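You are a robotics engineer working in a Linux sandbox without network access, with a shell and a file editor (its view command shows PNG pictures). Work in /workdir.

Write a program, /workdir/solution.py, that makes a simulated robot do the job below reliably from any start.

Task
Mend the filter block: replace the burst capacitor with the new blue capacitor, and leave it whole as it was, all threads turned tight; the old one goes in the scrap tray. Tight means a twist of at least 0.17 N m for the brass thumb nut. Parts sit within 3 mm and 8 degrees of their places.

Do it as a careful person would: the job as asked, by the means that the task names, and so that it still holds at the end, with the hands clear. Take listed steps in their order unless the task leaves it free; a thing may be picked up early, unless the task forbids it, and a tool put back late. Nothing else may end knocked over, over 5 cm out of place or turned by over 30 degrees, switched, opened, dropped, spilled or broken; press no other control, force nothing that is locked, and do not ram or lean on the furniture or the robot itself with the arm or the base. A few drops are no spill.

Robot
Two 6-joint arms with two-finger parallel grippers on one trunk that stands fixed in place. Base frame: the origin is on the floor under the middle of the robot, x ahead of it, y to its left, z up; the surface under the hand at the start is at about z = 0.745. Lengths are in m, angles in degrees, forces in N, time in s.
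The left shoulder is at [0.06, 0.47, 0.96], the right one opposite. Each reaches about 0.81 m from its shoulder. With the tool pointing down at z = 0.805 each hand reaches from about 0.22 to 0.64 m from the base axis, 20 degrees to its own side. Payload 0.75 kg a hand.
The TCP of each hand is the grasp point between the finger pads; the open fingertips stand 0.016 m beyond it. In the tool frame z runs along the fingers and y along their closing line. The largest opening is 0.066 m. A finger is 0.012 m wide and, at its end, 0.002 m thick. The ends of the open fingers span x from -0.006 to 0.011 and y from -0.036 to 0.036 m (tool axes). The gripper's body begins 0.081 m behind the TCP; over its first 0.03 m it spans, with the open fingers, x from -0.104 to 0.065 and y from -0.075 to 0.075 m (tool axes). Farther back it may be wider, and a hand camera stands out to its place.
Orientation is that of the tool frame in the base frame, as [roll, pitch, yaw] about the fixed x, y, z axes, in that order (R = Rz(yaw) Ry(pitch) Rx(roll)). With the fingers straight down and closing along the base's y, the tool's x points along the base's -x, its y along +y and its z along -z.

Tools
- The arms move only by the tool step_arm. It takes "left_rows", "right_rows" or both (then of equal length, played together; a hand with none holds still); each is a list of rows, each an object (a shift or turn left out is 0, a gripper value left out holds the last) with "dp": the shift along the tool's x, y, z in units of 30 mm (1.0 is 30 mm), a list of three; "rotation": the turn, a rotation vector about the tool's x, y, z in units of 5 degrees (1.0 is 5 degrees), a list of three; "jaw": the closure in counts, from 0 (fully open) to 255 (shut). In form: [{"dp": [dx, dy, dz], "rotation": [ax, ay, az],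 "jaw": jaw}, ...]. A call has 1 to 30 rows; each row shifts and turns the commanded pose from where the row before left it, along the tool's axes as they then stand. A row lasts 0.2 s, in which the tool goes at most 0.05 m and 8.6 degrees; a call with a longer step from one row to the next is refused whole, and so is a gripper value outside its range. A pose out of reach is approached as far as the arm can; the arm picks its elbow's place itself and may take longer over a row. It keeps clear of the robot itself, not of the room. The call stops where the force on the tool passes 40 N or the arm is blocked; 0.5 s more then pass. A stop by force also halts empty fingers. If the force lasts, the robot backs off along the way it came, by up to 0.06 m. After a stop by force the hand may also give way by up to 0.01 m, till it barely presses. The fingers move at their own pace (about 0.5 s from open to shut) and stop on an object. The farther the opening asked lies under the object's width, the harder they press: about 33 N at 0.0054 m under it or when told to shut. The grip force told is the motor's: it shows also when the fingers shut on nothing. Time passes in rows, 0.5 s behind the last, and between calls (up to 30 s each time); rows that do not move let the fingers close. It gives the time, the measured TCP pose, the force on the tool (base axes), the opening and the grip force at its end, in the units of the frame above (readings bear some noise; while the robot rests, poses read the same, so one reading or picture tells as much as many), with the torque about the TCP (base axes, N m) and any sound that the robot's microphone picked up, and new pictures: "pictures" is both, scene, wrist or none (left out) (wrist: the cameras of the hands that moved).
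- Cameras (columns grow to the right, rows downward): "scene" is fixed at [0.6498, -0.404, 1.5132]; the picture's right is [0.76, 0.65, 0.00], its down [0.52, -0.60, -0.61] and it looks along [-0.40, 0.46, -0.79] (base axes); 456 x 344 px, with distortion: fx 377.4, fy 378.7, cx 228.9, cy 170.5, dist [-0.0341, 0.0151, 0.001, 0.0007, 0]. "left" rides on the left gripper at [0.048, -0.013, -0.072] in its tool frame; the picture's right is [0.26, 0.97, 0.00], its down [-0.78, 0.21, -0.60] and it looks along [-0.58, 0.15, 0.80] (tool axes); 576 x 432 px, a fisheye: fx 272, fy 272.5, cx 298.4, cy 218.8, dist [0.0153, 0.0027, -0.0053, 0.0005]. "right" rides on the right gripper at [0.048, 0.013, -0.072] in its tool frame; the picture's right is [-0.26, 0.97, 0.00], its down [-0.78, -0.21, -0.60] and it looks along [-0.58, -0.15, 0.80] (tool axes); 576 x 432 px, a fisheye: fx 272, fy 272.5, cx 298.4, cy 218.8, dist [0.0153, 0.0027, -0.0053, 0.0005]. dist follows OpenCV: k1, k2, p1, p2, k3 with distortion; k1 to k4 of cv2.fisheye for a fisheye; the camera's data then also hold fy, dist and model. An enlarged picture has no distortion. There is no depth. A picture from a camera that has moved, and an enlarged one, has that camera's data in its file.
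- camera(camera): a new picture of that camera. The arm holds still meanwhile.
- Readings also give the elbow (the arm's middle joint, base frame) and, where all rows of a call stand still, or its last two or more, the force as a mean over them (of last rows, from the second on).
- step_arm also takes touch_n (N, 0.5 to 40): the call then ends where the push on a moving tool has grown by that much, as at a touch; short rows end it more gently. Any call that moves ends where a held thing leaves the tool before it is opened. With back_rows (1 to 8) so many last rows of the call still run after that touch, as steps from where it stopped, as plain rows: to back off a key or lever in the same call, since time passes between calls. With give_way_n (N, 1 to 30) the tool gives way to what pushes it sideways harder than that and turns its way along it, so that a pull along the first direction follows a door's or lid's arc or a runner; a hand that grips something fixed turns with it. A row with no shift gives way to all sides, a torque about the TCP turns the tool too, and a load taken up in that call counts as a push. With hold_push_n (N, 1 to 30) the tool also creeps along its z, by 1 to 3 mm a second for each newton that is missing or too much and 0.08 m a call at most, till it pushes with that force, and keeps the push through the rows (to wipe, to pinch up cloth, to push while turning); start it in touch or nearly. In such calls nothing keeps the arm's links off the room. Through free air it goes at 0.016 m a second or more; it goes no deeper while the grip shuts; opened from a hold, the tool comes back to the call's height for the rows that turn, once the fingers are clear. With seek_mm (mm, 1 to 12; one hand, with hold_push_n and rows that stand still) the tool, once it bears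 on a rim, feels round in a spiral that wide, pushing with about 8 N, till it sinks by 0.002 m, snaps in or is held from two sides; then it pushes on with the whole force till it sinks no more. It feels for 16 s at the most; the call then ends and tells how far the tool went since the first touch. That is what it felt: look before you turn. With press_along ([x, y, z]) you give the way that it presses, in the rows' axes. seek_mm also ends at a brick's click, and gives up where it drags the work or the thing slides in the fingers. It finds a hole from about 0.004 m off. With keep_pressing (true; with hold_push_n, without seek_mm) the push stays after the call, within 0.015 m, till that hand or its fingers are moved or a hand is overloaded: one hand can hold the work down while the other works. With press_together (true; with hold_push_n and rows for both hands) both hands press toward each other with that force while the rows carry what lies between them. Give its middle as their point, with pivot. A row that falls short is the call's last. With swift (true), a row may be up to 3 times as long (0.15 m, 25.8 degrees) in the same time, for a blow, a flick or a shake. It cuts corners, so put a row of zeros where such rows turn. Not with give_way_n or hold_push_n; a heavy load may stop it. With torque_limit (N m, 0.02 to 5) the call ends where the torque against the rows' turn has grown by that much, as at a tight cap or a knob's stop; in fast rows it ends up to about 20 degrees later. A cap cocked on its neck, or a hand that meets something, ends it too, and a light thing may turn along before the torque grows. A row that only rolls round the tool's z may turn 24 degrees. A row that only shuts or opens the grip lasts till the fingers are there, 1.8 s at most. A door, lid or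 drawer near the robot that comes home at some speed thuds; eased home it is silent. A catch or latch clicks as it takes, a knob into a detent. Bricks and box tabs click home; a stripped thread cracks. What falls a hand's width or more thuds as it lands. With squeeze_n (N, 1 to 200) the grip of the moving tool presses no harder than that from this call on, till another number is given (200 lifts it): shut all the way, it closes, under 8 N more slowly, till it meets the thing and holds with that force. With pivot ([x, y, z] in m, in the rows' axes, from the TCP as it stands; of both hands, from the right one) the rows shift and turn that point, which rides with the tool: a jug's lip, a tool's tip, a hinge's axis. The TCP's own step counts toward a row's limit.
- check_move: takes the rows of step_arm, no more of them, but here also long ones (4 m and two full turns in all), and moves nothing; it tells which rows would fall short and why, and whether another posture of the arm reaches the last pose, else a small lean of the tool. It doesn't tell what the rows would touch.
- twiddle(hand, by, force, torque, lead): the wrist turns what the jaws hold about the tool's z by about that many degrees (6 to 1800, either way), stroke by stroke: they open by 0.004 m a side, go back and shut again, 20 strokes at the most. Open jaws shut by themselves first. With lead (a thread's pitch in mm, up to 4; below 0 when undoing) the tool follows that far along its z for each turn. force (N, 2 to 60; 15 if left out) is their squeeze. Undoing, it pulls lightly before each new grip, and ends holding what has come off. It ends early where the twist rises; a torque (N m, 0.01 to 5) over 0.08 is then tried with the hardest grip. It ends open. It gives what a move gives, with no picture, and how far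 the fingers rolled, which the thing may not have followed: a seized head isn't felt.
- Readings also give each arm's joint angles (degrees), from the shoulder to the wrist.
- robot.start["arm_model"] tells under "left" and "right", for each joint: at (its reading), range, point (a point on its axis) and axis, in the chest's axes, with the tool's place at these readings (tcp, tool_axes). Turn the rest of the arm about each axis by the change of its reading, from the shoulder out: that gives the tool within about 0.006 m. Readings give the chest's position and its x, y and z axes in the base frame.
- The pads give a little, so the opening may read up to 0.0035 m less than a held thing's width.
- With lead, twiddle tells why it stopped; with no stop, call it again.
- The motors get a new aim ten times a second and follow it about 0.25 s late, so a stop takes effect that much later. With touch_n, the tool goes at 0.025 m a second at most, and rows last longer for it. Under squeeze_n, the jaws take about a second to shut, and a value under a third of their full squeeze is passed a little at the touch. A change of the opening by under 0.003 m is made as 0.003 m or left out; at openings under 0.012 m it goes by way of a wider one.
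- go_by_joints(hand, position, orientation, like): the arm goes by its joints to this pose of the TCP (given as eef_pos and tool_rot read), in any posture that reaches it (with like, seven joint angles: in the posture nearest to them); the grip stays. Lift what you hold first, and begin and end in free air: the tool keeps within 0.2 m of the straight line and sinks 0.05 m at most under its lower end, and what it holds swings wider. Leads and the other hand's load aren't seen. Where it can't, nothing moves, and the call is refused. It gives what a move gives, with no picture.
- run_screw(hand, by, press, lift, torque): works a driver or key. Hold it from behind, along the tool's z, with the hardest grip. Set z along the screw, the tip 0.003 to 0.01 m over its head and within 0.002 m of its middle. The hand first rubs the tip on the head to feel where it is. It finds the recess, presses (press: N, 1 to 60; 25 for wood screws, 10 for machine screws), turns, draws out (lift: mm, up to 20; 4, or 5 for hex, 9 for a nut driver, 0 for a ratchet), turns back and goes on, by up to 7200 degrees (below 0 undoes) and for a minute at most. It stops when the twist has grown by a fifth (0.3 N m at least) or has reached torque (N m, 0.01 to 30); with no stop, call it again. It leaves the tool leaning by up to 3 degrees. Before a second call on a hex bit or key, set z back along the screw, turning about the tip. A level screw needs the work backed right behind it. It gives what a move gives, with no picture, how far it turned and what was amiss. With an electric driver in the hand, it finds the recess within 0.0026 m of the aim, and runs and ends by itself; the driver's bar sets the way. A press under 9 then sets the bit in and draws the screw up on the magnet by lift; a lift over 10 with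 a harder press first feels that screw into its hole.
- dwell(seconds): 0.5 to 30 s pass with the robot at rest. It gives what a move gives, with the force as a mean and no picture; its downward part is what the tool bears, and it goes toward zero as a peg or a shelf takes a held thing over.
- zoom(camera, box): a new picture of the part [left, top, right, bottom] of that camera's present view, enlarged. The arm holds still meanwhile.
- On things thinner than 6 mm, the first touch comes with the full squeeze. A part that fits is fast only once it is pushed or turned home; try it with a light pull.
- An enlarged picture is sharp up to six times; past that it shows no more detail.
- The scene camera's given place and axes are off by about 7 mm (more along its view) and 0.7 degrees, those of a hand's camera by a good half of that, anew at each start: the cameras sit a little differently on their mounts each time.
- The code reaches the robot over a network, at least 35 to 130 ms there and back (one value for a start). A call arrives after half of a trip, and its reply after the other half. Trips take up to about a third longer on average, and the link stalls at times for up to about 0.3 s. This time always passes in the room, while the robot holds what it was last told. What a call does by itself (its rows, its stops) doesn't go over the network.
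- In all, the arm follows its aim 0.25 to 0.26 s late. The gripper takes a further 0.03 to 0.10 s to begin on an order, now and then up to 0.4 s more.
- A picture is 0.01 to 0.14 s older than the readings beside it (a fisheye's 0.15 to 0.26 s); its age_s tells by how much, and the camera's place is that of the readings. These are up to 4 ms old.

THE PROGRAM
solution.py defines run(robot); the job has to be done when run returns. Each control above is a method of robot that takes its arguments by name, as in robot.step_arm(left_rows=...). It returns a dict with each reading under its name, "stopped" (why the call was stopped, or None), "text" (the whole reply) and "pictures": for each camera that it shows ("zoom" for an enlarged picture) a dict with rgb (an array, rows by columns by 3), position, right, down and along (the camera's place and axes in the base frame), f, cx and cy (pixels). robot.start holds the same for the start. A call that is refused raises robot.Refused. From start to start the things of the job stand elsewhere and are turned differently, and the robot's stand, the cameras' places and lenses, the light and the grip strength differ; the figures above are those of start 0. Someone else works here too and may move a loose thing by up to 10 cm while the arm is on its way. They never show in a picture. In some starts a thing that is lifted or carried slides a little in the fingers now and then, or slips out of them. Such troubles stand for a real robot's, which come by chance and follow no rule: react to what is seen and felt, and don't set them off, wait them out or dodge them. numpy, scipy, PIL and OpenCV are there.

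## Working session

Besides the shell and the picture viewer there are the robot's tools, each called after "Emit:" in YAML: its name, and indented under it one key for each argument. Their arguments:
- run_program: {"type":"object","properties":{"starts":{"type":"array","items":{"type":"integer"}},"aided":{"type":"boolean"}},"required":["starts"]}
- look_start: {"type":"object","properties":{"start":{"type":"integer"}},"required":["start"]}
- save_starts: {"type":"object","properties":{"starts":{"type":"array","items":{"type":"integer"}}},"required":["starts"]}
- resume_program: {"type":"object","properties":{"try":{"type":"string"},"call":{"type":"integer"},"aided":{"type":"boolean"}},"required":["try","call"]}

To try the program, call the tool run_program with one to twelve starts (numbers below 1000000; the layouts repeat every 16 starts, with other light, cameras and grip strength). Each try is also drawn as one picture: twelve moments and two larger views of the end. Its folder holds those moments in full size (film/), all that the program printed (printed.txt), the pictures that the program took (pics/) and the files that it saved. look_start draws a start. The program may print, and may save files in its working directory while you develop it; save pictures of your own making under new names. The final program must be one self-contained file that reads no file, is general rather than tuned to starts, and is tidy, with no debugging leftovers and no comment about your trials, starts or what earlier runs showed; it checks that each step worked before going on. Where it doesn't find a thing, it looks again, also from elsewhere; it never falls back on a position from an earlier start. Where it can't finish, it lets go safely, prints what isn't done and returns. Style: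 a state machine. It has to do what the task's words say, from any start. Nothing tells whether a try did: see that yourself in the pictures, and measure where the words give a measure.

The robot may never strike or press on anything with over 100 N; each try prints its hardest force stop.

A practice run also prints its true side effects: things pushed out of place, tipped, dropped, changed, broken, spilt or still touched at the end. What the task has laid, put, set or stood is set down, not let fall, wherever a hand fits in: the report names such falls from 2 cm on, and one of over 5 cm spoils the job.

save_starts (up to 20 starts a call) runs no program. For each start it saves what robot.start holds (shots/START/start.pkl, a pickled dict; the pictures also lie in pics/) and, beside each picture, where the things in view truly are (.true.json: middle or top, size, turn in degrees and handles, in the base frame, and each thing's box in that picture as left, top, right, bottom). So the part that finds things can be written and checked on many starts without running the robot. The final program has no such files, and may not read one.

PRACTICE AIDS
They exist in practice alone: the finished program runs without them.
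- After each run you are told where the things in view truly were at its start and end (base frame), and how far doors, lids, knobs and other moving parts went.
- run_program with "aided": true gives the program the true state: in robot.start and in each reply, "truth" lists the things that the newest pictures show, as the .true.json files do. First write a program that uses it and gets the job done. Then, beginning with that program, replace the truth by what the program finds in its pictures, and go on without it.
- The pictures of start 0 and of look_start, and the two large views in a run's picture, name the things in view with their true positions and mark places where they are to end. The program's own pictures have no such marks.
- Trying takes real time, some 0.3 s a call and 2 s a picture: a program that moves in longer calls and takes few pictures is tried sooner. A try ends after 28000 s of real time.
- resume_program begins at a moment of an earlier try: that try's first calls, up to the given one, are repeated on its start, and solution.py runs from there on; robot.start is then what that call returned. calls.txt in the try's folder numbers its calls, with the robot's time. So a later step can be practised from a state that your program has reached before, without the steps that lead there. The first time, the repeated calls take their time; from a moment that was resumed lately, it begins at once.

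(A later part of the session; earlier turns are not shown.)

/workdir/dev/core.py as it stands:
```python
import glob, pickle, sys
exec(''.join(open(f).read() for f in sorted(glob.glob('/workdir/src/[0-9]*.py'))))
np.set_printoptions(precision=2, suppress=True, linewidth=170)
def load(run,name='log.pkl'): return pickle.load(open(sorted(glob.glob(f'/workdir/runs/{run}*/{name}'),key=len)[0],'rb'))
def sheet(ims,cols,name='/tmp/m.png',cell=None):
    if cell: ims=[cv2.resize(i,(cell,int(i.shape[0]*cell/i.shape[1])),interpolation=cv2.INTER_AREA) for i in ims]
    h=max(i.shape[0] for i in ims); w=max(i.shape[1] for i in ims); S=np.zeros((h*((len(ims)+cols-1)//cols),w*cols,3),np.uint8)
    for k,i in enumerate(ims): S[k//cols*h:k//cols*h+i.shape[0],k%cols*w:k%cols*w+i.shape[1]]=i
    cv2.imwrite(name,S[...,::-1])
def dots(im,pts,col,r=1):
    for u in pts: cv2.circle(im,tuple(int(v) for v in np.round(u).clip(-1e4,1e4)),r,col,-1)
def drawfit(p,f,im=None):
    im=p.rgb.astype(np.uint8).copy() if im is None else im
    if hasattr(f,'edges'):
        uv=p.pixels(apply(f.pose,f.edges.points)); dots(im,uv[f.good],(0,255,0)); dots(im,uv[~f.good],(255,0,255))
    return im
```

```bash
cd /workdir && cat src/30_parts.py
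```

```text
# ---------------------------------------------------------------- the hand and the block

OPEN = 66.0
TIP = 16.0                      # the fingertips stand so far beyond the TCP
# Cross-sections of a finger from its tip up, with y counted from its inner face.
FINGER_SOLID = np.array([[(x0, 0, z), (x1, 0, z), (x1, y, z), (x0, y, z)] for x0, x1, y, z in (
    (-1.5, 9.5, 1.5, 16), (-4.5, 13.5, 9, -4), (-7, 19, 18, -25), (-9, 24, 34, -33), (-12, 24, 45, -55))], float)
FINGER_POINTS = np.array([(1 - u) * a + u * b for a, b in zip(FINGER_SOLID, FINGER_SOLID[1:]) for u in (0, 0.33, 0.67)])
FINGER_POINTS = np.vstack([*FINGER_POINTS, *(FINGER_POINTS + np.roll(FINGER_POINTS, 1, axis=1)) / 2])
BODY_POINTS = np.vstack([*level_grid(-104, 64, -72, 72, -81, 24), *level_grid(36, 68, -32, 32, -62, 16)])

TABLE_Z, BOARD_Z, PLATE_Z, DECK_Z = -73.0, -61.0, -37.5, -35.6
BLOCK_HEIGHT = 745.0 - TABLE_Z  # over the floor
BOARD = (-97.0, 123.0, -310.0, 310.0)
STUD_Y, STUD_TOP = 64.0, 12.0
SLOTS, SLOT_Z = (-38.0, 0.0, 38.0), -21.0
PITCH, THREAD = 1.0, 5.5        # a nut leaves its thread so high over the cover

GROUND = [Solid((-999, -999, -200), (999, 999, TABLE_Z)), Solid((*BOARD[::2], -200), (*BOARD[1::2], BOARD_Z))]
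CHOKE = Solid((57, -30, -40), (90, 30, 6))
STUDS = [Solid((-3, y - 3, DECK_Z), (3, y + 3, STUD_TOP), 3) for y in (-STUD_Y, STUD_Y)]
CLUTTER = Solid((135, -999, -200), (999, 999, 0))       # the other things on the table
CLIPS = Solid((-22, -50, DECK_Z), (22, 50, -23.5))      # bear a capacitor that is not pushed home
FIXTURES = [Solid((-40, -100, BOARD_Z), (96, 100, PLATE_Z), 2), CHOKE, *STUDS,
            *(Solid((x - 2.5, -52, DECK_Z), (x + 2.5, 52, -14)) for x in (-17.5, 17.5)),                # clips
            *(Solid((-52, y - 27, BOARD_Z), (108, y + 27, -54)) for y in (-85, 85)),                    # cleats
            *(Solid((x - 3.5, 155, BOARD_Z), (x + 3.5, 185, -41)) for x in (28, 59.5))]                 # cradle

LABEL = rectangle(-13, 13, -35.05, 35.05, 0.3, 'warm')
DECK = rectangle(-34, 34, -82, 82, -36.9, 'warm', 3, 3)
PLATE = rectangle(-40, 96, -100, 100, -40.6, 'blue', 3, 4)


def hand_points(gap):
    finger = FINGER_POINTS + [0, gap / 2, 0]
    return np.vstack([finger, finger * [1, -1, 1], BODY_POINTS])


def finger_edges(gap):
    """The outlines of both fingertips, in the tool's frame."""
    sides = []
    for y, flare in ((-gap / 2, -8.7), (gap / 2, 8.7)):
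        sides.append(segment((-4.3, y, -4), (-1, y, TIP), 'dark', 1, 1) + segment((-1, y, TIP), (9, y, TIP), 'dark', 1, 1)
                     + segment((9.5, y, TIP), (13.6, y + flare, -4), 'dark', 1, 4))
    return sides[0] + -sides[1]


def camera_mount(picture, gap, guess):
    """The camera's pose in the tool's frame, by the outlines of the fingertips, or None."""
    frame = pose(guess[:3, :3], (4, 0, TIP))
    edges, start = finger_edges(gap).moved(inv(frame)), picture.camera @ inv(guess) @ frame
    for step, count in ((2.0, 8), (0.7, 4)):
        offsets = np.mgrid[-count:count + 1, -count:count + 1, -count:count + 1:2].reshape(3, -1).T
        poses = [start @ shift(*step * offset) for offset in offsets]
        start = poses[contrast(picture, edges, poses, step * picture.focal[0] / 100).argmax()]
    fit = Fit(picture, lambda eye: edges, start, (6, 6, 6, 0.5, 0.5, 0.5), reaches=(6, 4, 3, 3), past_fingers=False)
    return frame @ inv(fit.pose) @ picture.camera if fit.share > 0.55 else None


def block_edges(eye, solids, cover=None):
    """The edges by which the block is known, with the label if the cover's pose is given."""
    edges = DECK.outline(eye, 1.1) + PLATE.outline(eye, slant=0.22)
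    return (edges if cover is None else edges + LABEL.moved(cover)).unhidden(eye, [CHOKE, *solids])


def find_block(picture):
    """The closed block, wherever it is in the picture, or None."""
    area = (0, 800, -500, 500)
    for _, guess in likely_poses(picture, Cover.patches, area, 0, range(-90, 90, 10), 3):
        for turn in (0, 180):
            label = Fit(picture, lambda eye: LABEL, guess @ spin(turn), (10, 10, 20, 1, 1, 10), reaches=(8, 5, 3))
            if label.share > 0.4:
                fit = search(picture, lambda eye: block_edges(eye, Cover.solids, SAME), label.pose, (10, 10, 10, 4, 4, 4), 6)
                if fit.share > 0.55:
                    return fit.pose
    return None


# ---------------------------------------------------------------- the loose parts

class Part:
    """A loose part: how it looks, how it is held, and where it is.

    rest: the height of its origin over what it lies on; patches: coloured areas at the height
    patch_z, and tints: their least colour measures; pinch: the point between the pads, in the part's frame and in the tool's; width and
    opening: the gap when it is held and before; lift: how far it has to go straight up or down."""

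    twists = (0,)                           # the turns that its patches leave in doubt
    play = (1, 1, 10)                       # how far it may be turned from where it is expected
    grip_offsets = (0,)                     # how far along the fingers' width it may be held off its middle
    tumbles, sway = (), None                # other ways to lie than level, and how far it may be turned from them
    middle, size = (0, 0, 0), 25.0
    margin = 5.0                            # how far inside the board's edge it is laid
    small = True                            # whether it can lie on other parts

    def __init__(self, name, home=None):
        self.name, self.home = name, home
        self.pose = home
        self.seated, self.lost, self.tumbled = home is not None, home is None, False
        self.arm = self.held = None         # the arm that holds it, and its pose in that arm's tool

    @property
    def place(self):
        return self.pose if self.arm is None else self.arm.pose @ self.held

    def lay(self, at):
        """Note that it lies loose at this pose."""
        self.pose, self.arm, self.seated, self.lost, self.tumbled = at, None, False, False, False

    def seat(self, at):
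        """Note that it is part of the block again."""
        self.lay(at)
        self.seated = True

    def looks_right(self, picture, at):
        """Whether the picture has its colours at this pose."""
        seen = [colours(picture, measure, apply(at, level_grid(*box, self.patch_z, 2))) for measure, *box in self.patches]
        return all((values > tint).sum() > 0.2 * np.isfinite(values).sum() for values, tint in zip(seen, self.tints))

    def showy(self):
        """The corners of that of it which could be taken for another part."""
        return apply(self.place, np.vstack([solid.corners() for solid in self.solids]))

    def alike(self, at):
        """The poses that cannot be told from this one."""
        return [at]

    def ways_down(self, spot):
        """The poses in which it may be let go at a spot."""
        return self.alike(spot)

    def grips(self):
        """The tool poses, in the part's frame, in which it can be held."""
        in_part, in_tool = self.pinch
        return [shift(*in_part) @ spin(yaw) @ shift(offset) @ spin(angle, Y) @ downward((0, 0, 0)) @ inv(shift(*in_tool))
                for offset in self.grip_offsets for yaw in self.grip_yaws for angle in (0, -6, 6, -12, 12, -18, 18)]


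class Nut(Part):
    rest, patch_z, yaws, play = 0.0, 8.0, (0,), (1, 1, 0)
    patches, tints = [('yellow', -8, 8, -8, 8)], [0.32]
    solids = [Solid((-12.5, -12.5, 0), (12.5, 12.5, 11), 4)]
    pinch, grip_yaws = ((0, 0, 5.5), (0, 0, 14)), (0,)
    width, opening, lift = 23.0, 38.0, 18.0
    middle, size, sway = (0, 0, 5.5), 14.0, (20, 20, 20)
    tumbles = [SAME] + [shift(z=11) @ spin(yaw) @ spin(tilt, Y) @ shift(z=-5.5)
                        for tilt, sweep in ((90, 180), (35, 360)) for yaw in range(0, sweep, sweep // 6)]
    OVER = shift(z=11) @ spin(180, X)

    def __init__(self, name, home):
        super().__init__(name, home)
        self.turns = 0.0                    # by which it is undone
        self.tight, self.cocked = True, False

    @property
    def height(self):
        return min(max(self.turns * PITCH, 0.0), THREAD)

    def edges(self, eye):
        if eye[2] < 5.5:
            return self.edges(apply(self.OVER, eye)).moved(self.OVER)
        rim, hole = circle((0, 0, 10.7), 12.6, 'yellow'), circle((0, 0, 11), 3.2, 'dark' if self.arm is None else 'red', 16)
        edges = rim.outline(eye, 10.4)
        for sign in (-1, 1):
            angle = math.atan2(eye[1], eye[0]) + sign * math.acos(12.6 / max(norm(eye[:2]), 12.7))
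            side = segment((12.6, 0, 0), (12.6, 0, 11), 'yellow', 1.2).moved(spin(math.degrees(angle)))
            edges = edges + (side if sign > 0 else -side)[:8 * (norm(eye[:2]) > eye[2])]
        return edges + hole[:16 * (eye[2] > 0.4 * norm(eye))]

    def alike(self, at):
        x, y, _ = at[:3, 2] * math.copysign(1, at[2, 2])
        tilt = spin(math.degrees(math.atan2(y, x))) @ spin(lean(at), Y) if lean(at) > 6 else SAME
        return [shift(*apply(at, self.middle)) @ tilt @ spin(yaw) @ shift(z=-5.5) for yaw in range(0, 360, 30)]

    def ways_down(self, spot):
        """One that was picked up on its rim is let go so tilted that it topples over."""
        level = self.alike(spot)
        return level + [at @ shift(z=13) @ spin(tilt, Y) @ shift(z=-5.5) for at in level for tilt in (-55, 55)]

    def grips(self):
        return super().grips() + [shift(z=5.5) @ spin(angle, Y) @ downward((0, 0, 0)) @ shift(-3, 0, -10)
                                  for angle in (-90, -70, 70, 90)]


class Cover(Part):
    rest, patch_z, yaws, small = 36.0, 0.0, range(-90, 90, 10), False
    patches, tints = [('yellow', -12, 12, -34, 34)], [0.32]
    solids = [Solid((-29, -76, -36), (29, 76, 0), 2)]
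    pinch, grip_yaws = ((0, 0, -9), (2, 0, 9)), (-90, 90)
    width, opening, lift, margin = 57.5, OPEN, 30.0, -12.0
    tumbles, sway, size = [shift(z=10) @ spin(tilt, Y) for tilt in (0, -22, 22)], (15, 15, 10), 70.0

    def lay(self, at):
        super().lay(at @ spin(180 * (abs(wrap(heading(at) - heading(self.place))) > 90)))

    def showy(self):
        return apply(self.place, LABEL.points * 1.05)

    def edges(self, eye):
        return LABEL + circle((0, -STUD_Y, 0), 3.5, 'dark', 12) + circle((0, STUD_Y, 0), 3.5, 'dark', 12)


class Capacitor(Part):
    """Its x axis points to the red end."""
    rest, patch_z, yaws, play = 11.0, 7.0, range(0, 360, 15), (0, 2, 10)
    solids = [Solid((-25, -11, -11), (25, 11, 11), 11)]
    pinch, grip_yaws, grip_offsets = ((0, 0, 0), (2, 0, 10)), (0, 180), (0, -8, 8, -14, 14)
    width, opening, lift = 21.0, 31.0, 25.0
    tumbles = [shift(z=3) @ spin(yaw) @ spin(tilt, Y) for tilt in (0, -20, 20) for yaw in (0, -25, 25, 180)]
    sway, tints = (0, 15, 12), [0.12, 0.25]

    def __init__(self, name, colour, home=None):
        super().__init__(name, home)
        self.colour = colour

    @property
    def patches(self):
        return [(self.colour, -19, 13, -9, 9), ('red', 15, 21, -9, 9)]

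    def edges(self, eye):
        def rim(x, radius, measure):
            """A ring round the axis, and where the side, the chamfer and the end face the eye along it."""
            ring = circle((0, 0, x), radius, measure, 28).moved(pose([[0, 0, 1], [1, 0, 0], [0, 1, 0]]))
            ray = eye - ring.points
            outward, beyond = (ray * ring.points)[:, 1:].sum(1) / radius, ray[:, 0] * np.sign(x)
            return ring if x < 0 else -ring, outward > 0, 0.4 * outward + beyond > 0, beyond > 0

        ring, side, _, _ = rim(15, 11, 'red')
        edges = -ring[side]
        for sign, measure in ((1, 'red'), (-1, self.colour)):
            ring, side, chamfer, _ = rim(sign * 20, 11, measure)
            edges = edges + ring[side & ~chamfer] + -ring[chamfer & ~side]
            ring, _, chamfer, end = rim(sign * 21, 8.4, measure)
            edges = edges + (ring[chamfer] if sign < 0 else ring[chamfer & ~end] + -ring[end & ~chamfer])
        middle, half = math.atan2(eye[2], eye[1]), math.acos(min(11 / math.hypot(eye[1], eye[2]), 0.9))
        for sign in (-1, 1):
            y, z = 11 * math.cos(middle + sign * half), 11 * math.sin(middle + sign * half)
            side = segment((-19, y, z), (13, y, z), self.colour, 1.5) + segment((15, y, z), (20, y, z), 'red', 1.5, 1)
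            edges = edges + (side if sign > 0 else -side)
        return edges

    def alike(self, at):
        return [at @ spin(angle, X) for angle in (0, -4, 4, -8, 8, -12, 12, -16, 16, -20, 20)]


class Tray(Part):
    """Its origin lies in the middle of its floor."""
    rest, patch_z, yaws, twists, small = 4.0, 10.0, range(-90, 90, 10), (0, 90), False
    patches = [('red', -44, 44, -54, 54)]
    solids = [Solid((-50, -60, -4), (-45, 60, 21)), Solid((45, -60, -4), (50, 60, 21)),
              Solid((-50, -60, -4), (50, -55, 21)), Solid((-50, 55, -4), (50, 60, 21)), Solid((-50, -60, -4), (50, 60, 0))]
    RIM = rectangle(-49, 49, -58, 58, 21.5, 'red', 3, 8)

    def edges(self, eye):
        return self.RIM.outline(eye, 21.5)
```

```bash
cd /workdir && cat dev/tc.sh; dev/tc.sh 041_start82 166 216 230
```

```text
#!/bin/bash
# tc.sh run first last [width]: trace lines of these calls
cd /workdir; awk -v a=$2 -v b=$3 '{ if (match($0, /^ +(look |regard )?#[0-9]+/)) { s=substr($0,RSTART,RLENGTH); sub(/.*#/,"",s); n=s+0 } if (n>=a && n<=b) print }' runs/$1/trace.txt | sed 's/np.float64//g; s/  */ /g; s/\[ /[/g; s/ play\// /; s/ change \[[^]]*\]//; s/ t=[0-9]*//; s/stopped in row/STOP/' | cut -c1-${4:-170}
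 #166 r release n=5 p=[43.6 -239.3 -13.3] tilt=[-0.1 0.2] j=4 sp=447 F=[0.7, 0.1, -1.1] tw=-0.02 gap=31.7 
== check_tray at call 166
 #167 r cross n=3 p=[43.7 -239.7 51.4] tilt=[-0.1 0.3] j=4 sp=457 F=[0.2, -0.8, -1.6] tw=-0.00 gap=31.7 
 #168 r cross n=7 p=[12.6 -224.7 99. ] tilt=[0.5 0. ] j=38 sp=455 F=[0.7, 0.5, -1.6] tw=0.02 gap=65.5 
 look #169 share 0.90 of 1 spread 1.29 err [-3.96 5.61 2.97 1.51 -1.23 -3.23]
 recognise scrap tray True share 0.97 of 1 [21.62 -224.98 -51.94] yaw 90 lean 0.5 <scrap t [24, -224, -49] -90.0 0>
== seat_new at call 169
 #170 r cross n=10 p=[-78.7 -419.8 152.1] tilt=[0.6 0.8] j=16 sp=322 F=[2.2, 1.6, -0.5] tw=-0.08 gap=65.5 
 #171 l cross n=23 p=[1.9 204.6 44.9] tilt=[1.5 -12.2] j=-122 sp=379 F=[-2.7, 0.6, -0.3] tw=0.02 gap=66.0 
 #172 l cross n=4 p=[5.2 201.6 8.9] tilt=[2. -12.8] j=-126 sp=373 F=[0.0, 0.0, 1.9] tw=0.04 gap=30.9 
 look #173 share 0.00 of 5 spread inf err [2.77 1.5 0.74 0.36 0.19 -1.03]
 recognise new capacitor True share 0.72 of 27 [12.36 197.41 -49.89] yaw 34 lean 0.9 <blue ca [12, 197, -50] -55.0 27>
 #174 l cross n=3 p=[2.8 199.1 -16.4] tilt=[1.3 -14.1] j=-131 sp=369 F=[0.7, 0.0, 1.4] tw=0.02 gap=30.9 
 look #175 share 0.00 of 5 spread inf err [2.77 1.5 0.74 0.36 0.19 -1.03]
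 recognise new capacitor True share 0.73 of 22 [12.47 196.79 -49.89] yaw 34 lean 0.5 <blue ca [12, 197, -50] -55.0 27>
 #176 l enclose n=3 p=[2.6 199.2 -20.6] tilt=[1.2 -14. ] j=-131 sp=369 F=[-0.3, 0.0, 1.4] tw=-0.00 gap=30.9 
 #177 l enclose n=3 p=[2.5 199.3 -21.2] tilt=[1.1 -14. ] j=-131 sp=369 F=[-0.5, 0.2, 1.9] tw=0.01 gap=30.9 
 #178 l enclose n=3 p=[4.6 197.9 -21. ] tilt=[1.6 -14.7] j=-132 sp=369 F=[1.7, -0.5, 0.3] tw=0.00 gap=30.9 
 #179 l enclose n=8 touch=8 p=[3.5 195.3 -39.8] tilt=[1.2 -13.5] j=-131 sp=371 F=[-2.8, 2.7, 1.7] tw=-0.02 gap=30.9 
 #180 l enclose n=3 p=[4. 193.2 -39.5] tilt=[1.2 -13.7] j=-131 sp=372 F=[-2.9, 1.5, 2.0] tw=0.03 gap=30.9 
 #181 l grip/take n=1 squee=200 p=[4.2 192.9 -39.5] tilt=[1.3 -13.7] j=-131 sp=373 F=[-2.6, 1.6, 1.1] tw=-0.01 gap=20.5 
 #182 l lift n=12 p=[2.8 192.6 -10.5] tilt=[1.2 -13.9] j=-129 sp=374 F=[0.3, 0.4, -2.8] tw=-0.03 gap=20.5 
 #183 l cross n=4 p=[-2.1 192.2 51.1] tilt=[1.5 -13.9] j=-124 sp=384 F=[0.2, 0.4, -3.4] tw=-0.01 gap=20.5 
 #184 l cross n=11 p=[-6.2 1.5 48.8] tilt=[-5.7 0.8] j=-127 sp=561 F=[-3.4, 4.8, 0.1] tw=0.05 gap=20.5 
 #185 l cross n=4 p=[-6.3 -2.9 20.6] tilt=[-5.6 -0.6] j=-128 sp=555 F=[0.9, -0.7, 1.1] tw=0.01 gap=20.5 
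 look #186 share 0.98 of 1 spread 0.17 err [-0.28 1.68 -1.4 -0.4 -0.05 -1.23]
 regard #187 new capacitor True share 0.69 of 1 held [9.66 0.23 8.18] place [2.22 -1.49 11.47] <blue ca [3, -2, 11] -90.0 17>
 #188 l line_up n=3 p=[-8.3 0.8 8.6] tilt=[-6.6 -0.4] j=-128 sp=555 F=[-1.3, 1.6, 1.3] tw=0.04 gap=20.5 
 look #189 share 0.95 of 1 spread 0.14 err [0.08 1.81 -0.45 -0.47 -0.09 -1.28]
 regard #190 new capacitor True share 0.65 of 1 held [9.67 0.23 8.15] place [0.75 0.53 0.34] <blue ca [1, 1, -1] -90.0 16>
 #191 l insert n=25 touch=4 p=[-7.9 -0. -7.4] tilt=[-6.6 -0.5] j=-128 sp=554 F=[0.4, -1.2, 2.7] tw=0.03 gap=20.5 STOP 15 
 regard #192 new capacitor True share 0.69 of 1 held [9.62 0.24 8.23] place [0.7 -0.39 -16.63] <blue ca [1, 0, -17] -90.0 16>
 #193 l press/seat_new n=10 hold_=15 p=[-7.7 -0.2 -7.7] tilt=[-6.5 -0.7] j=-128 sp=553 F=[-4.2, 6.4, 15.6] tw=0.07 gap=20.5 
 #194 l seat_new n=8 touch=0.5 p=[-7.8 -0. -7.6] tilt=[-6.5 -0.7] j=-128 sp=553 F=[0.2, -0.4, 2.5] tw=0.06 gap=20.5 STOP 1 
 #195 l press/seat_new n=10 hold_=24 p=[-7.9 -0.6 -8.2] tilt=[-6.3 -1.1] j=-128 sp=552 F=[-8.2, 13.4, 24.2] tw=0.21 gap=20.5 
 #196 l seat_new n=8 touch=0.5 p=[-8.1 -0.3 -8. ] tilt=[-6.4 -1.2] j=-128 sp=552 F=[0.0, 0.1, 3.1] tw=0.12 gap=20.5 STOP 1 
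 regard #197 new capacitor True share 0.76 of 1 held [9.55 0.24 8.12] place [0.49 -0.75 -17.08] <blue ca [1, 0, -18] -90.0 17>
>> seat_new: the new capacitor does not snap into its clips
== recover at call 197
 #199 l back_off n=12 p=[-8.7 2.1 46.4] tilt=[-6.7 -0.4] j=-128 sp=560 F=[-0.4, 1.1, -2.4] tw=-0.05 gap=20.5 
== seat_new at call 199
 #200 l cross n=4 p=[-6.3 -2.1 22. ] tilt=[-6.3 -0.9] j=-128 sp=558 F=[0.9, 0.0, 0.9] tw=-0.03 gap=20.5 
 look #201 share 0.95 of 1 spread 0.17 err [-0.55 2.1 -1.35 -0.43 0.01 -1.26]
 regard #202 new capacitor True share 0.75 of 1 held [9.58 0.26 8.09] place [2.02 -2.05 12.95] <blue ca [3, -2, 13] -90.0 17>
 #203 l line_up n=3 p=[-10.1 1.4 7.6] tilt=[-7.4 0.4] j=-128 sp=558 F=[-2.2, 2.9, 0.0] tw=0.02 gap=20.5 
 #204 l line_up n=3 p=[-9.4 1.7 6.7] tilt=[-7.2 0.6] j=-128 sp=558 F=[-1.7, 2.7, 0.2] tw=0.00 gap=20.5 
 #205 l line_up n=3 p=[-8.9 0.2 7.2] tilt=[-7.1 0.3] j=-128 sp=558 F=[-1.4, 2.2, -1.4] tw=0.01 gap=20.5 
 look #206 share 0.91 of 1 spread 0.14 err [-0.52 2.27 -1.53 -0.44 0.05 -1.26]
 regard #207 new capacitor True share 0.65 of 1 held [9.6 0.27 8.05] place [-0.38 0.14 -2.12] <blue ca [1, -1, -2] -90.0 16>
 #208 l insert n=25 touch=4 p=[-8.5 -2.1 -1.9] tilt=[-6.9 -0.2] j=-128 sp=558 F=[-0.6, 0.8, 2.3] tw=0.03 gap=20.5 STOP 12 
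 regard #209 new capacitor True share 0.69 of 1 held [9.57 0.27 8.1 ] place [0.06 -2.44 -11.12] <blue ca [1, -3, -11] -90.0 16>
 #210 l press/seat_new n=10 hold_=15 p=[-8.3 -2.2 -2.1] tilt=[-6.7 -0.4] j=-128 sp=557 F=[-3.6, 6.2, 14.7] tw=0.02 gap=20.5 
 #211 l seat_new n=8 touch=0.5 p=[-8.4 -2.1 -2. ] tilt=[-6.8 -0.3] j=-128 sp=557 F=[-0.3, 0.6, 3.2] tw=0.03 gap=20.5 STOP 1 
 #212 l press/seat_new n=10 hold_=24 p=[-7.7 -0.6 -11.4] tilt=[-6.6 -0.4] j=-128 sp=555 F=[-8.0, 13.3, 22.8] tw=0.02 gap=20.0 
 #213 l seat_new n=8 touch=0.5 p=[-7.9 -0.3 -11.3] tilt=[-6.7 -0.4] j=-128 sp=555 F=[0.6, 0.3, 3.5] tw=0.09 gap=20.0 STOP 1 
 regard #214 new capacitor True share 0.69 of 5 held [8.5 0.29 3.3 ] place [0.17 -0.62 -15.6 ] <blue ca [1, -1, -15] -90.0 40>
>> seat_new: the new capacitor does not snap into its clips
== recover at call 214
 #216 l back_off n=13 p=[-8.6 2.6 46.6] tilt=[-7. 0.3] j=-127 sp=562 F=[0.4, 0.7, -2.1] tw=-0.04 gap=20.0 
== seat_new at call 216
```

```bash
cd /workdir && cat dev/show.py | head -30; ls runs/041_start82; python3 dev/show.py 041_start82 0 3 500 173 186 187 192 197 214 2>&1 | tail -3
```

```text
import sys
exec(open('/workdir/dev/core.py').read())
d=sorted(glob.glob(f'/workdir/runs/{sys.argv[1]}*'),key=len)[0] if sys.argv[1]!='-' else sorted(glob.glob('/workdir/runs/*'))[-1]
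base=int(sys.argv[2]); cols=int(sys.argv[3]); cell=int(sys.argv[4])
LOG=pickle.load(open(d+'/log.pkl','rb')); F=pickle.load(open(d+'/fits.pkl','rb')); ims=[]
for c in sys.argv[5:]:
    n=int(c.rstrip('n'))-base-1; im=list(LOG[n][3]['pictures'].values())[0]['rgb'].copy()
    if not c.endswith('n'):
        for who in {f[1] for f in F if f[0]==n}:
            f=max([f for f in F if f[0]==n and f[1]==who],key=lambda f:f[4])
            dots(im,f[2][f[3]],(0,255,0)); dots(im,f[2][~f[3]],(255,0,255))
    ims.append(im)
sheet(ims,cols,cell=cell)
calls.txt
cases.pkl
film
film.png
fits.pkl
log.pkl
pics
pics.pkl
printed.txt
snap_0.pkl
snap_103.pkl
snap_111.pkl
snap_137.pkl
snap_140.pkl
snap_166.pkl
snap_169.pkl
snap_197.pkl
snap_199.pkl
snap_214.pkl
snap_216.pkl
snap_230.pkl
snap_232.pkl
snap_245.pkl
snap_247.pkl
snap_263.pkl
snap_265.pkl
snap_281.pkl
snap_291.pkl
snap_50.pkl
snap_59.pkl
snap_8.pkl
solution.py
trace.txt
```

```bash
cd /workdir && for s in 83 84 85 87 90; do echo == $s; grep -n "seat_new" runs/041_start$s/trace.txt | head -1; awk '/== seat_new/{f=1} /== seat_cover/{f=0} f' runs/041_start$s/trace.txt | grep -E "insert|seat_new|regard" | sed 's/np.float64//g; s/  */ /g; s/\[ /[/g; s/ play\// /; s/ change \[[^]]*\]//; s/ t=[0-9]*//; s/stopped in row/STOP/' | cut -c1-200 | tail -8; done
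```

```text
== 83
170:== seat_new at call 157
== seat_new at call 157
 regard #172 new capacitor True share 0.91 of 1 held [2.29 0.06 10.2 ] place [1.3 -3.2 11.63] <blue ca [1, -4, 11] -90.0 9>
 regard #176 new capacitor True share 0.94 of 1 held [2.32 0.05 10.15] place [-0.15 0.29 -1.24] <blue ca [0, 0, -1] -90.0 9>
 #177 l insert n=25 touch=4 p=[1.8 0.8 -10.9] tilt=[0.5 -0.6] j=47 sp=535 F=[-0.8, 0.0, -0.8] tw=-0.02 gap=20.5 STOP 17 
 regard #178 new capacitor True share 0.71 of 1 held [2.33 0.05 10.14] place [-0.44 0.78 -21.03] <blue ca [0, 0, -21] -90.0 9>
 #179 l press/seat_new n=10 hold_=15 p=[3.1 -0.2 -11.3] tilt=[0.9 -0.9] j=47 sp=535 F=[-6.7, 8.0, 14.9] tw=-0.04 gap=20.5 snap
 #180 l seat_new n=8 touch=0.5 p=[2.1 0.2 -10.9] tilt=[0.8 -0.8] j=47 sp=534 F=[-2.7, 1.8, 2.4] tw=-0.01 gap=20.5 STOP 1 
 regard #181 new capacitor True share 0.65 of 5 held [2.37 0.04 10.07] place [-0.13 0.13 -20.98] <blue ca [0, 0, -21] -90.0 9>
== 84
197:== seat_new at call 179
== seat_new at call 179
 regard #196 new capacitor True share 0.89 of 1 held [3.17 0.05 7.09] place [1.7 -0.33 12.21] <blue ca [1, -1, 12] -90.0 16>
 regard #199 new capacitor True share 0.96 of 1 held [3.27 0.02 6.99] place [0.73 -0.5 0.4 ] <blue ca [-1, -1, 0] -90.0 16>
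 #200 l insert n=25 touch=4 p=[-2.8 1.1 -14. ] tilt=[4.5 -8.4] j=-126 sp=581 F=[-0.6, -0.3, 2.1] tw=-0.03 gap=20.5 STOP 19 
 regard #201 new capacitor True share 0.60 of 5 held [3.55 -0.27 6.53] place [1.27 0.44 -20.17] <blue ca [0, 0, -21] -90.0 16>
 #202 l press/seat_new n=10 hold_=15 p=[-2.1 0.5 -14.6] tilt=[4.7 -8.8] j=-126 sp=580 F=[-8.3, 10.9, 14.7] tw=-0.00 gap=20.5 snap
 #203 l seat_new n=8 touch=0.5 p=[-2.2 0.8 -14.5] tilt=[4.6 -8.7] j=-126 sp=580 F=[-0.6, 0.7, 3.8] tw=-0.00 gap=20.5 STOP 1 
 regard #204 new capacitor True share 0.58 of 5 held [3.36 -0.03 6.76] place [1.71 -0.17 -20.87] <blue ca [0, -1, -21] -90.0 16>
== 85
169:== seat_new at call 156
== seat_new at call 156
 regard #172 new capacitor True share 0.79 of 1 held [2.31 0.26 8.06] place [1.23 -0.65 10.36] <blue ca [1, -2, 10] -90.0 44>
 regard #176 new capacitor True share 0.92 of 1 held [2.57 0.18 7.76] place [-0.04 -0.09 -0.64] <blue ca [0, -1, -1] -91.0 44>
 #177 l insert n=25 touch=4 p=[-1.9 -0.6 -5.8] tilt=[-0.4 -0.6] j=-135 sp=464 F=[0.2, -0.5, 0.3] tw=0.01 gap=20.5 STOP 12 
 regard #178 new capacitor True share 0.79 of 1 held [2.25 0.25 8.13] place [0.27 -0.97 -13.9 ] <blue ca [1, -2, -14] -90.0 44>
 #179 l press/seat_new n=10 hold_=15 p=[-1.3 0.4 -13.5] tilt=[-0.4 -0.6] j=-135 sp=463 F=[-5.9, 5.0, 15.4] tw=0.02 gap=20.5 snap
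 #180 l seat_new n=8 touch=0.5 p=[-2.3 0.7 -13.2] tilt=[-0.7 -0.5] j=-135 sp=463 F=[-1.2, 0.4, 3.4] tw=-0.02 gap=20.5 STOP 2 
 regard #181 new capacitor True share 0.61 of 5 held [2.44 0.19 7.77] place [0.01 0.41 -20.95] <blue ca [0, 0, -21] -90.0 44>
== 87
176:== seat_new at call 163
 regard #178 new capacitor True share 0.96 of 1 held [2.21 0.1 9.67] place [-1.85 -0.78 12.13] <blue ca [-2, 1, 10] -90.0 4>
 regard #181 new capacitor True share 0.93 of 1 held [2.15 0.11 9.74] place [-0.87 0.6 -0.34] <blue ca [-1, 2, -1] -90.0 4>
 regard #184 new capacitor True share 0.93 of 1 held [2.15 0.11 9.74] place [0.38 -0.08 -1.03] <blue ca [0, 2, -2] -90.0 4>
 #185 l insert n=25 touch=4 p=[-1.9 -1.6 -9.8] tilt=[5.9 -1. ] j=-121 sp=568 F=[0.5, -1.8, 1.9] tw=0.04 gap=20.5 STOP 17 
 regard #186 new capacitor True share 0.71 of 2 held [2.3 -0.04 9.5 ] place [1.38 -1.7 -18.98] <blue ca [0, 0, -21] -90.0 4>
 #187 l press/seat_new n=10 hold_=15 p=[-1.3 -2.4 -10.4] tilt=[6.1 -1.3] j=-121 sp=568 F=[-4.0, 7.0, 14.6] tw=0.05 gap=20.5 snap
 #188 l seat_new n=8 touch=0.5 p=[-1.5 -2.1 -10.2] tilt=[6. -1.3] j=-121 sp=567 F=[-1.2, 0.3, 3.9] tw=0.03 gap=20.5 STOP 1 
 regard #189 new capacitor True share 0.79 of 1 held [2.24 0.12 9.59] place [1.75 -2.41 -19.46] <blue ca [1, 0, -21] -90.0 4>
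== 90
167:== seat_new at call 154
== seat_new at call 154
 regard #169 new capacitor True share 0.85 of 1 held [0.85 0.07 9.5 ] place [3.37 -3.52 11.86] <blue ca [4, -3, 11] -90.0 8>
 regard #172 new capacitor True share 0.86 of 1 held [0.89 0.05 9.39] place [-0.82 -0.64 -1.44] <blue ca [0, -1, -2] -91.0 9>
 #173 l insert n=25 touch=4 p=[1.5 0.2 -11.4] tilt=[0. -0.3] j=41 sp=494 F=[-1.3, 1.3, 1.8] tw=0.03 gap=20.5 STOP 17 
 regard #174 new capacitor True share 0.61 of 5 held [0.87 0.05 9.45] place [0.62 0.22 -20.9 ] <blue ca [1, 0, -21] -91.0 9>
 #175 l press/seat_new n=10 hold_=15 p=[2. 0. -11.7] tilt=[0.2 -0.5] j=41 sp=493 F=[-6.6, 8.2, 14.6] tw=-0.01 gap=20.5 snap
 #176 l seat_new n=8 touch=0.5 p=[1.7 0.1 -11.4] tilt=[0.1 -0.5] j=41 sp=493 F=[-2.2, 1.8, 3.4] tw=0.00 gap=20.5 STOP 1 
 regard #177 new capacitor True share 0.64 of 5 held [0.89 0.05 9.43] place [0.82 0.09 -20.88] <blue ca [1, 0, -21] -91.0 9>
```

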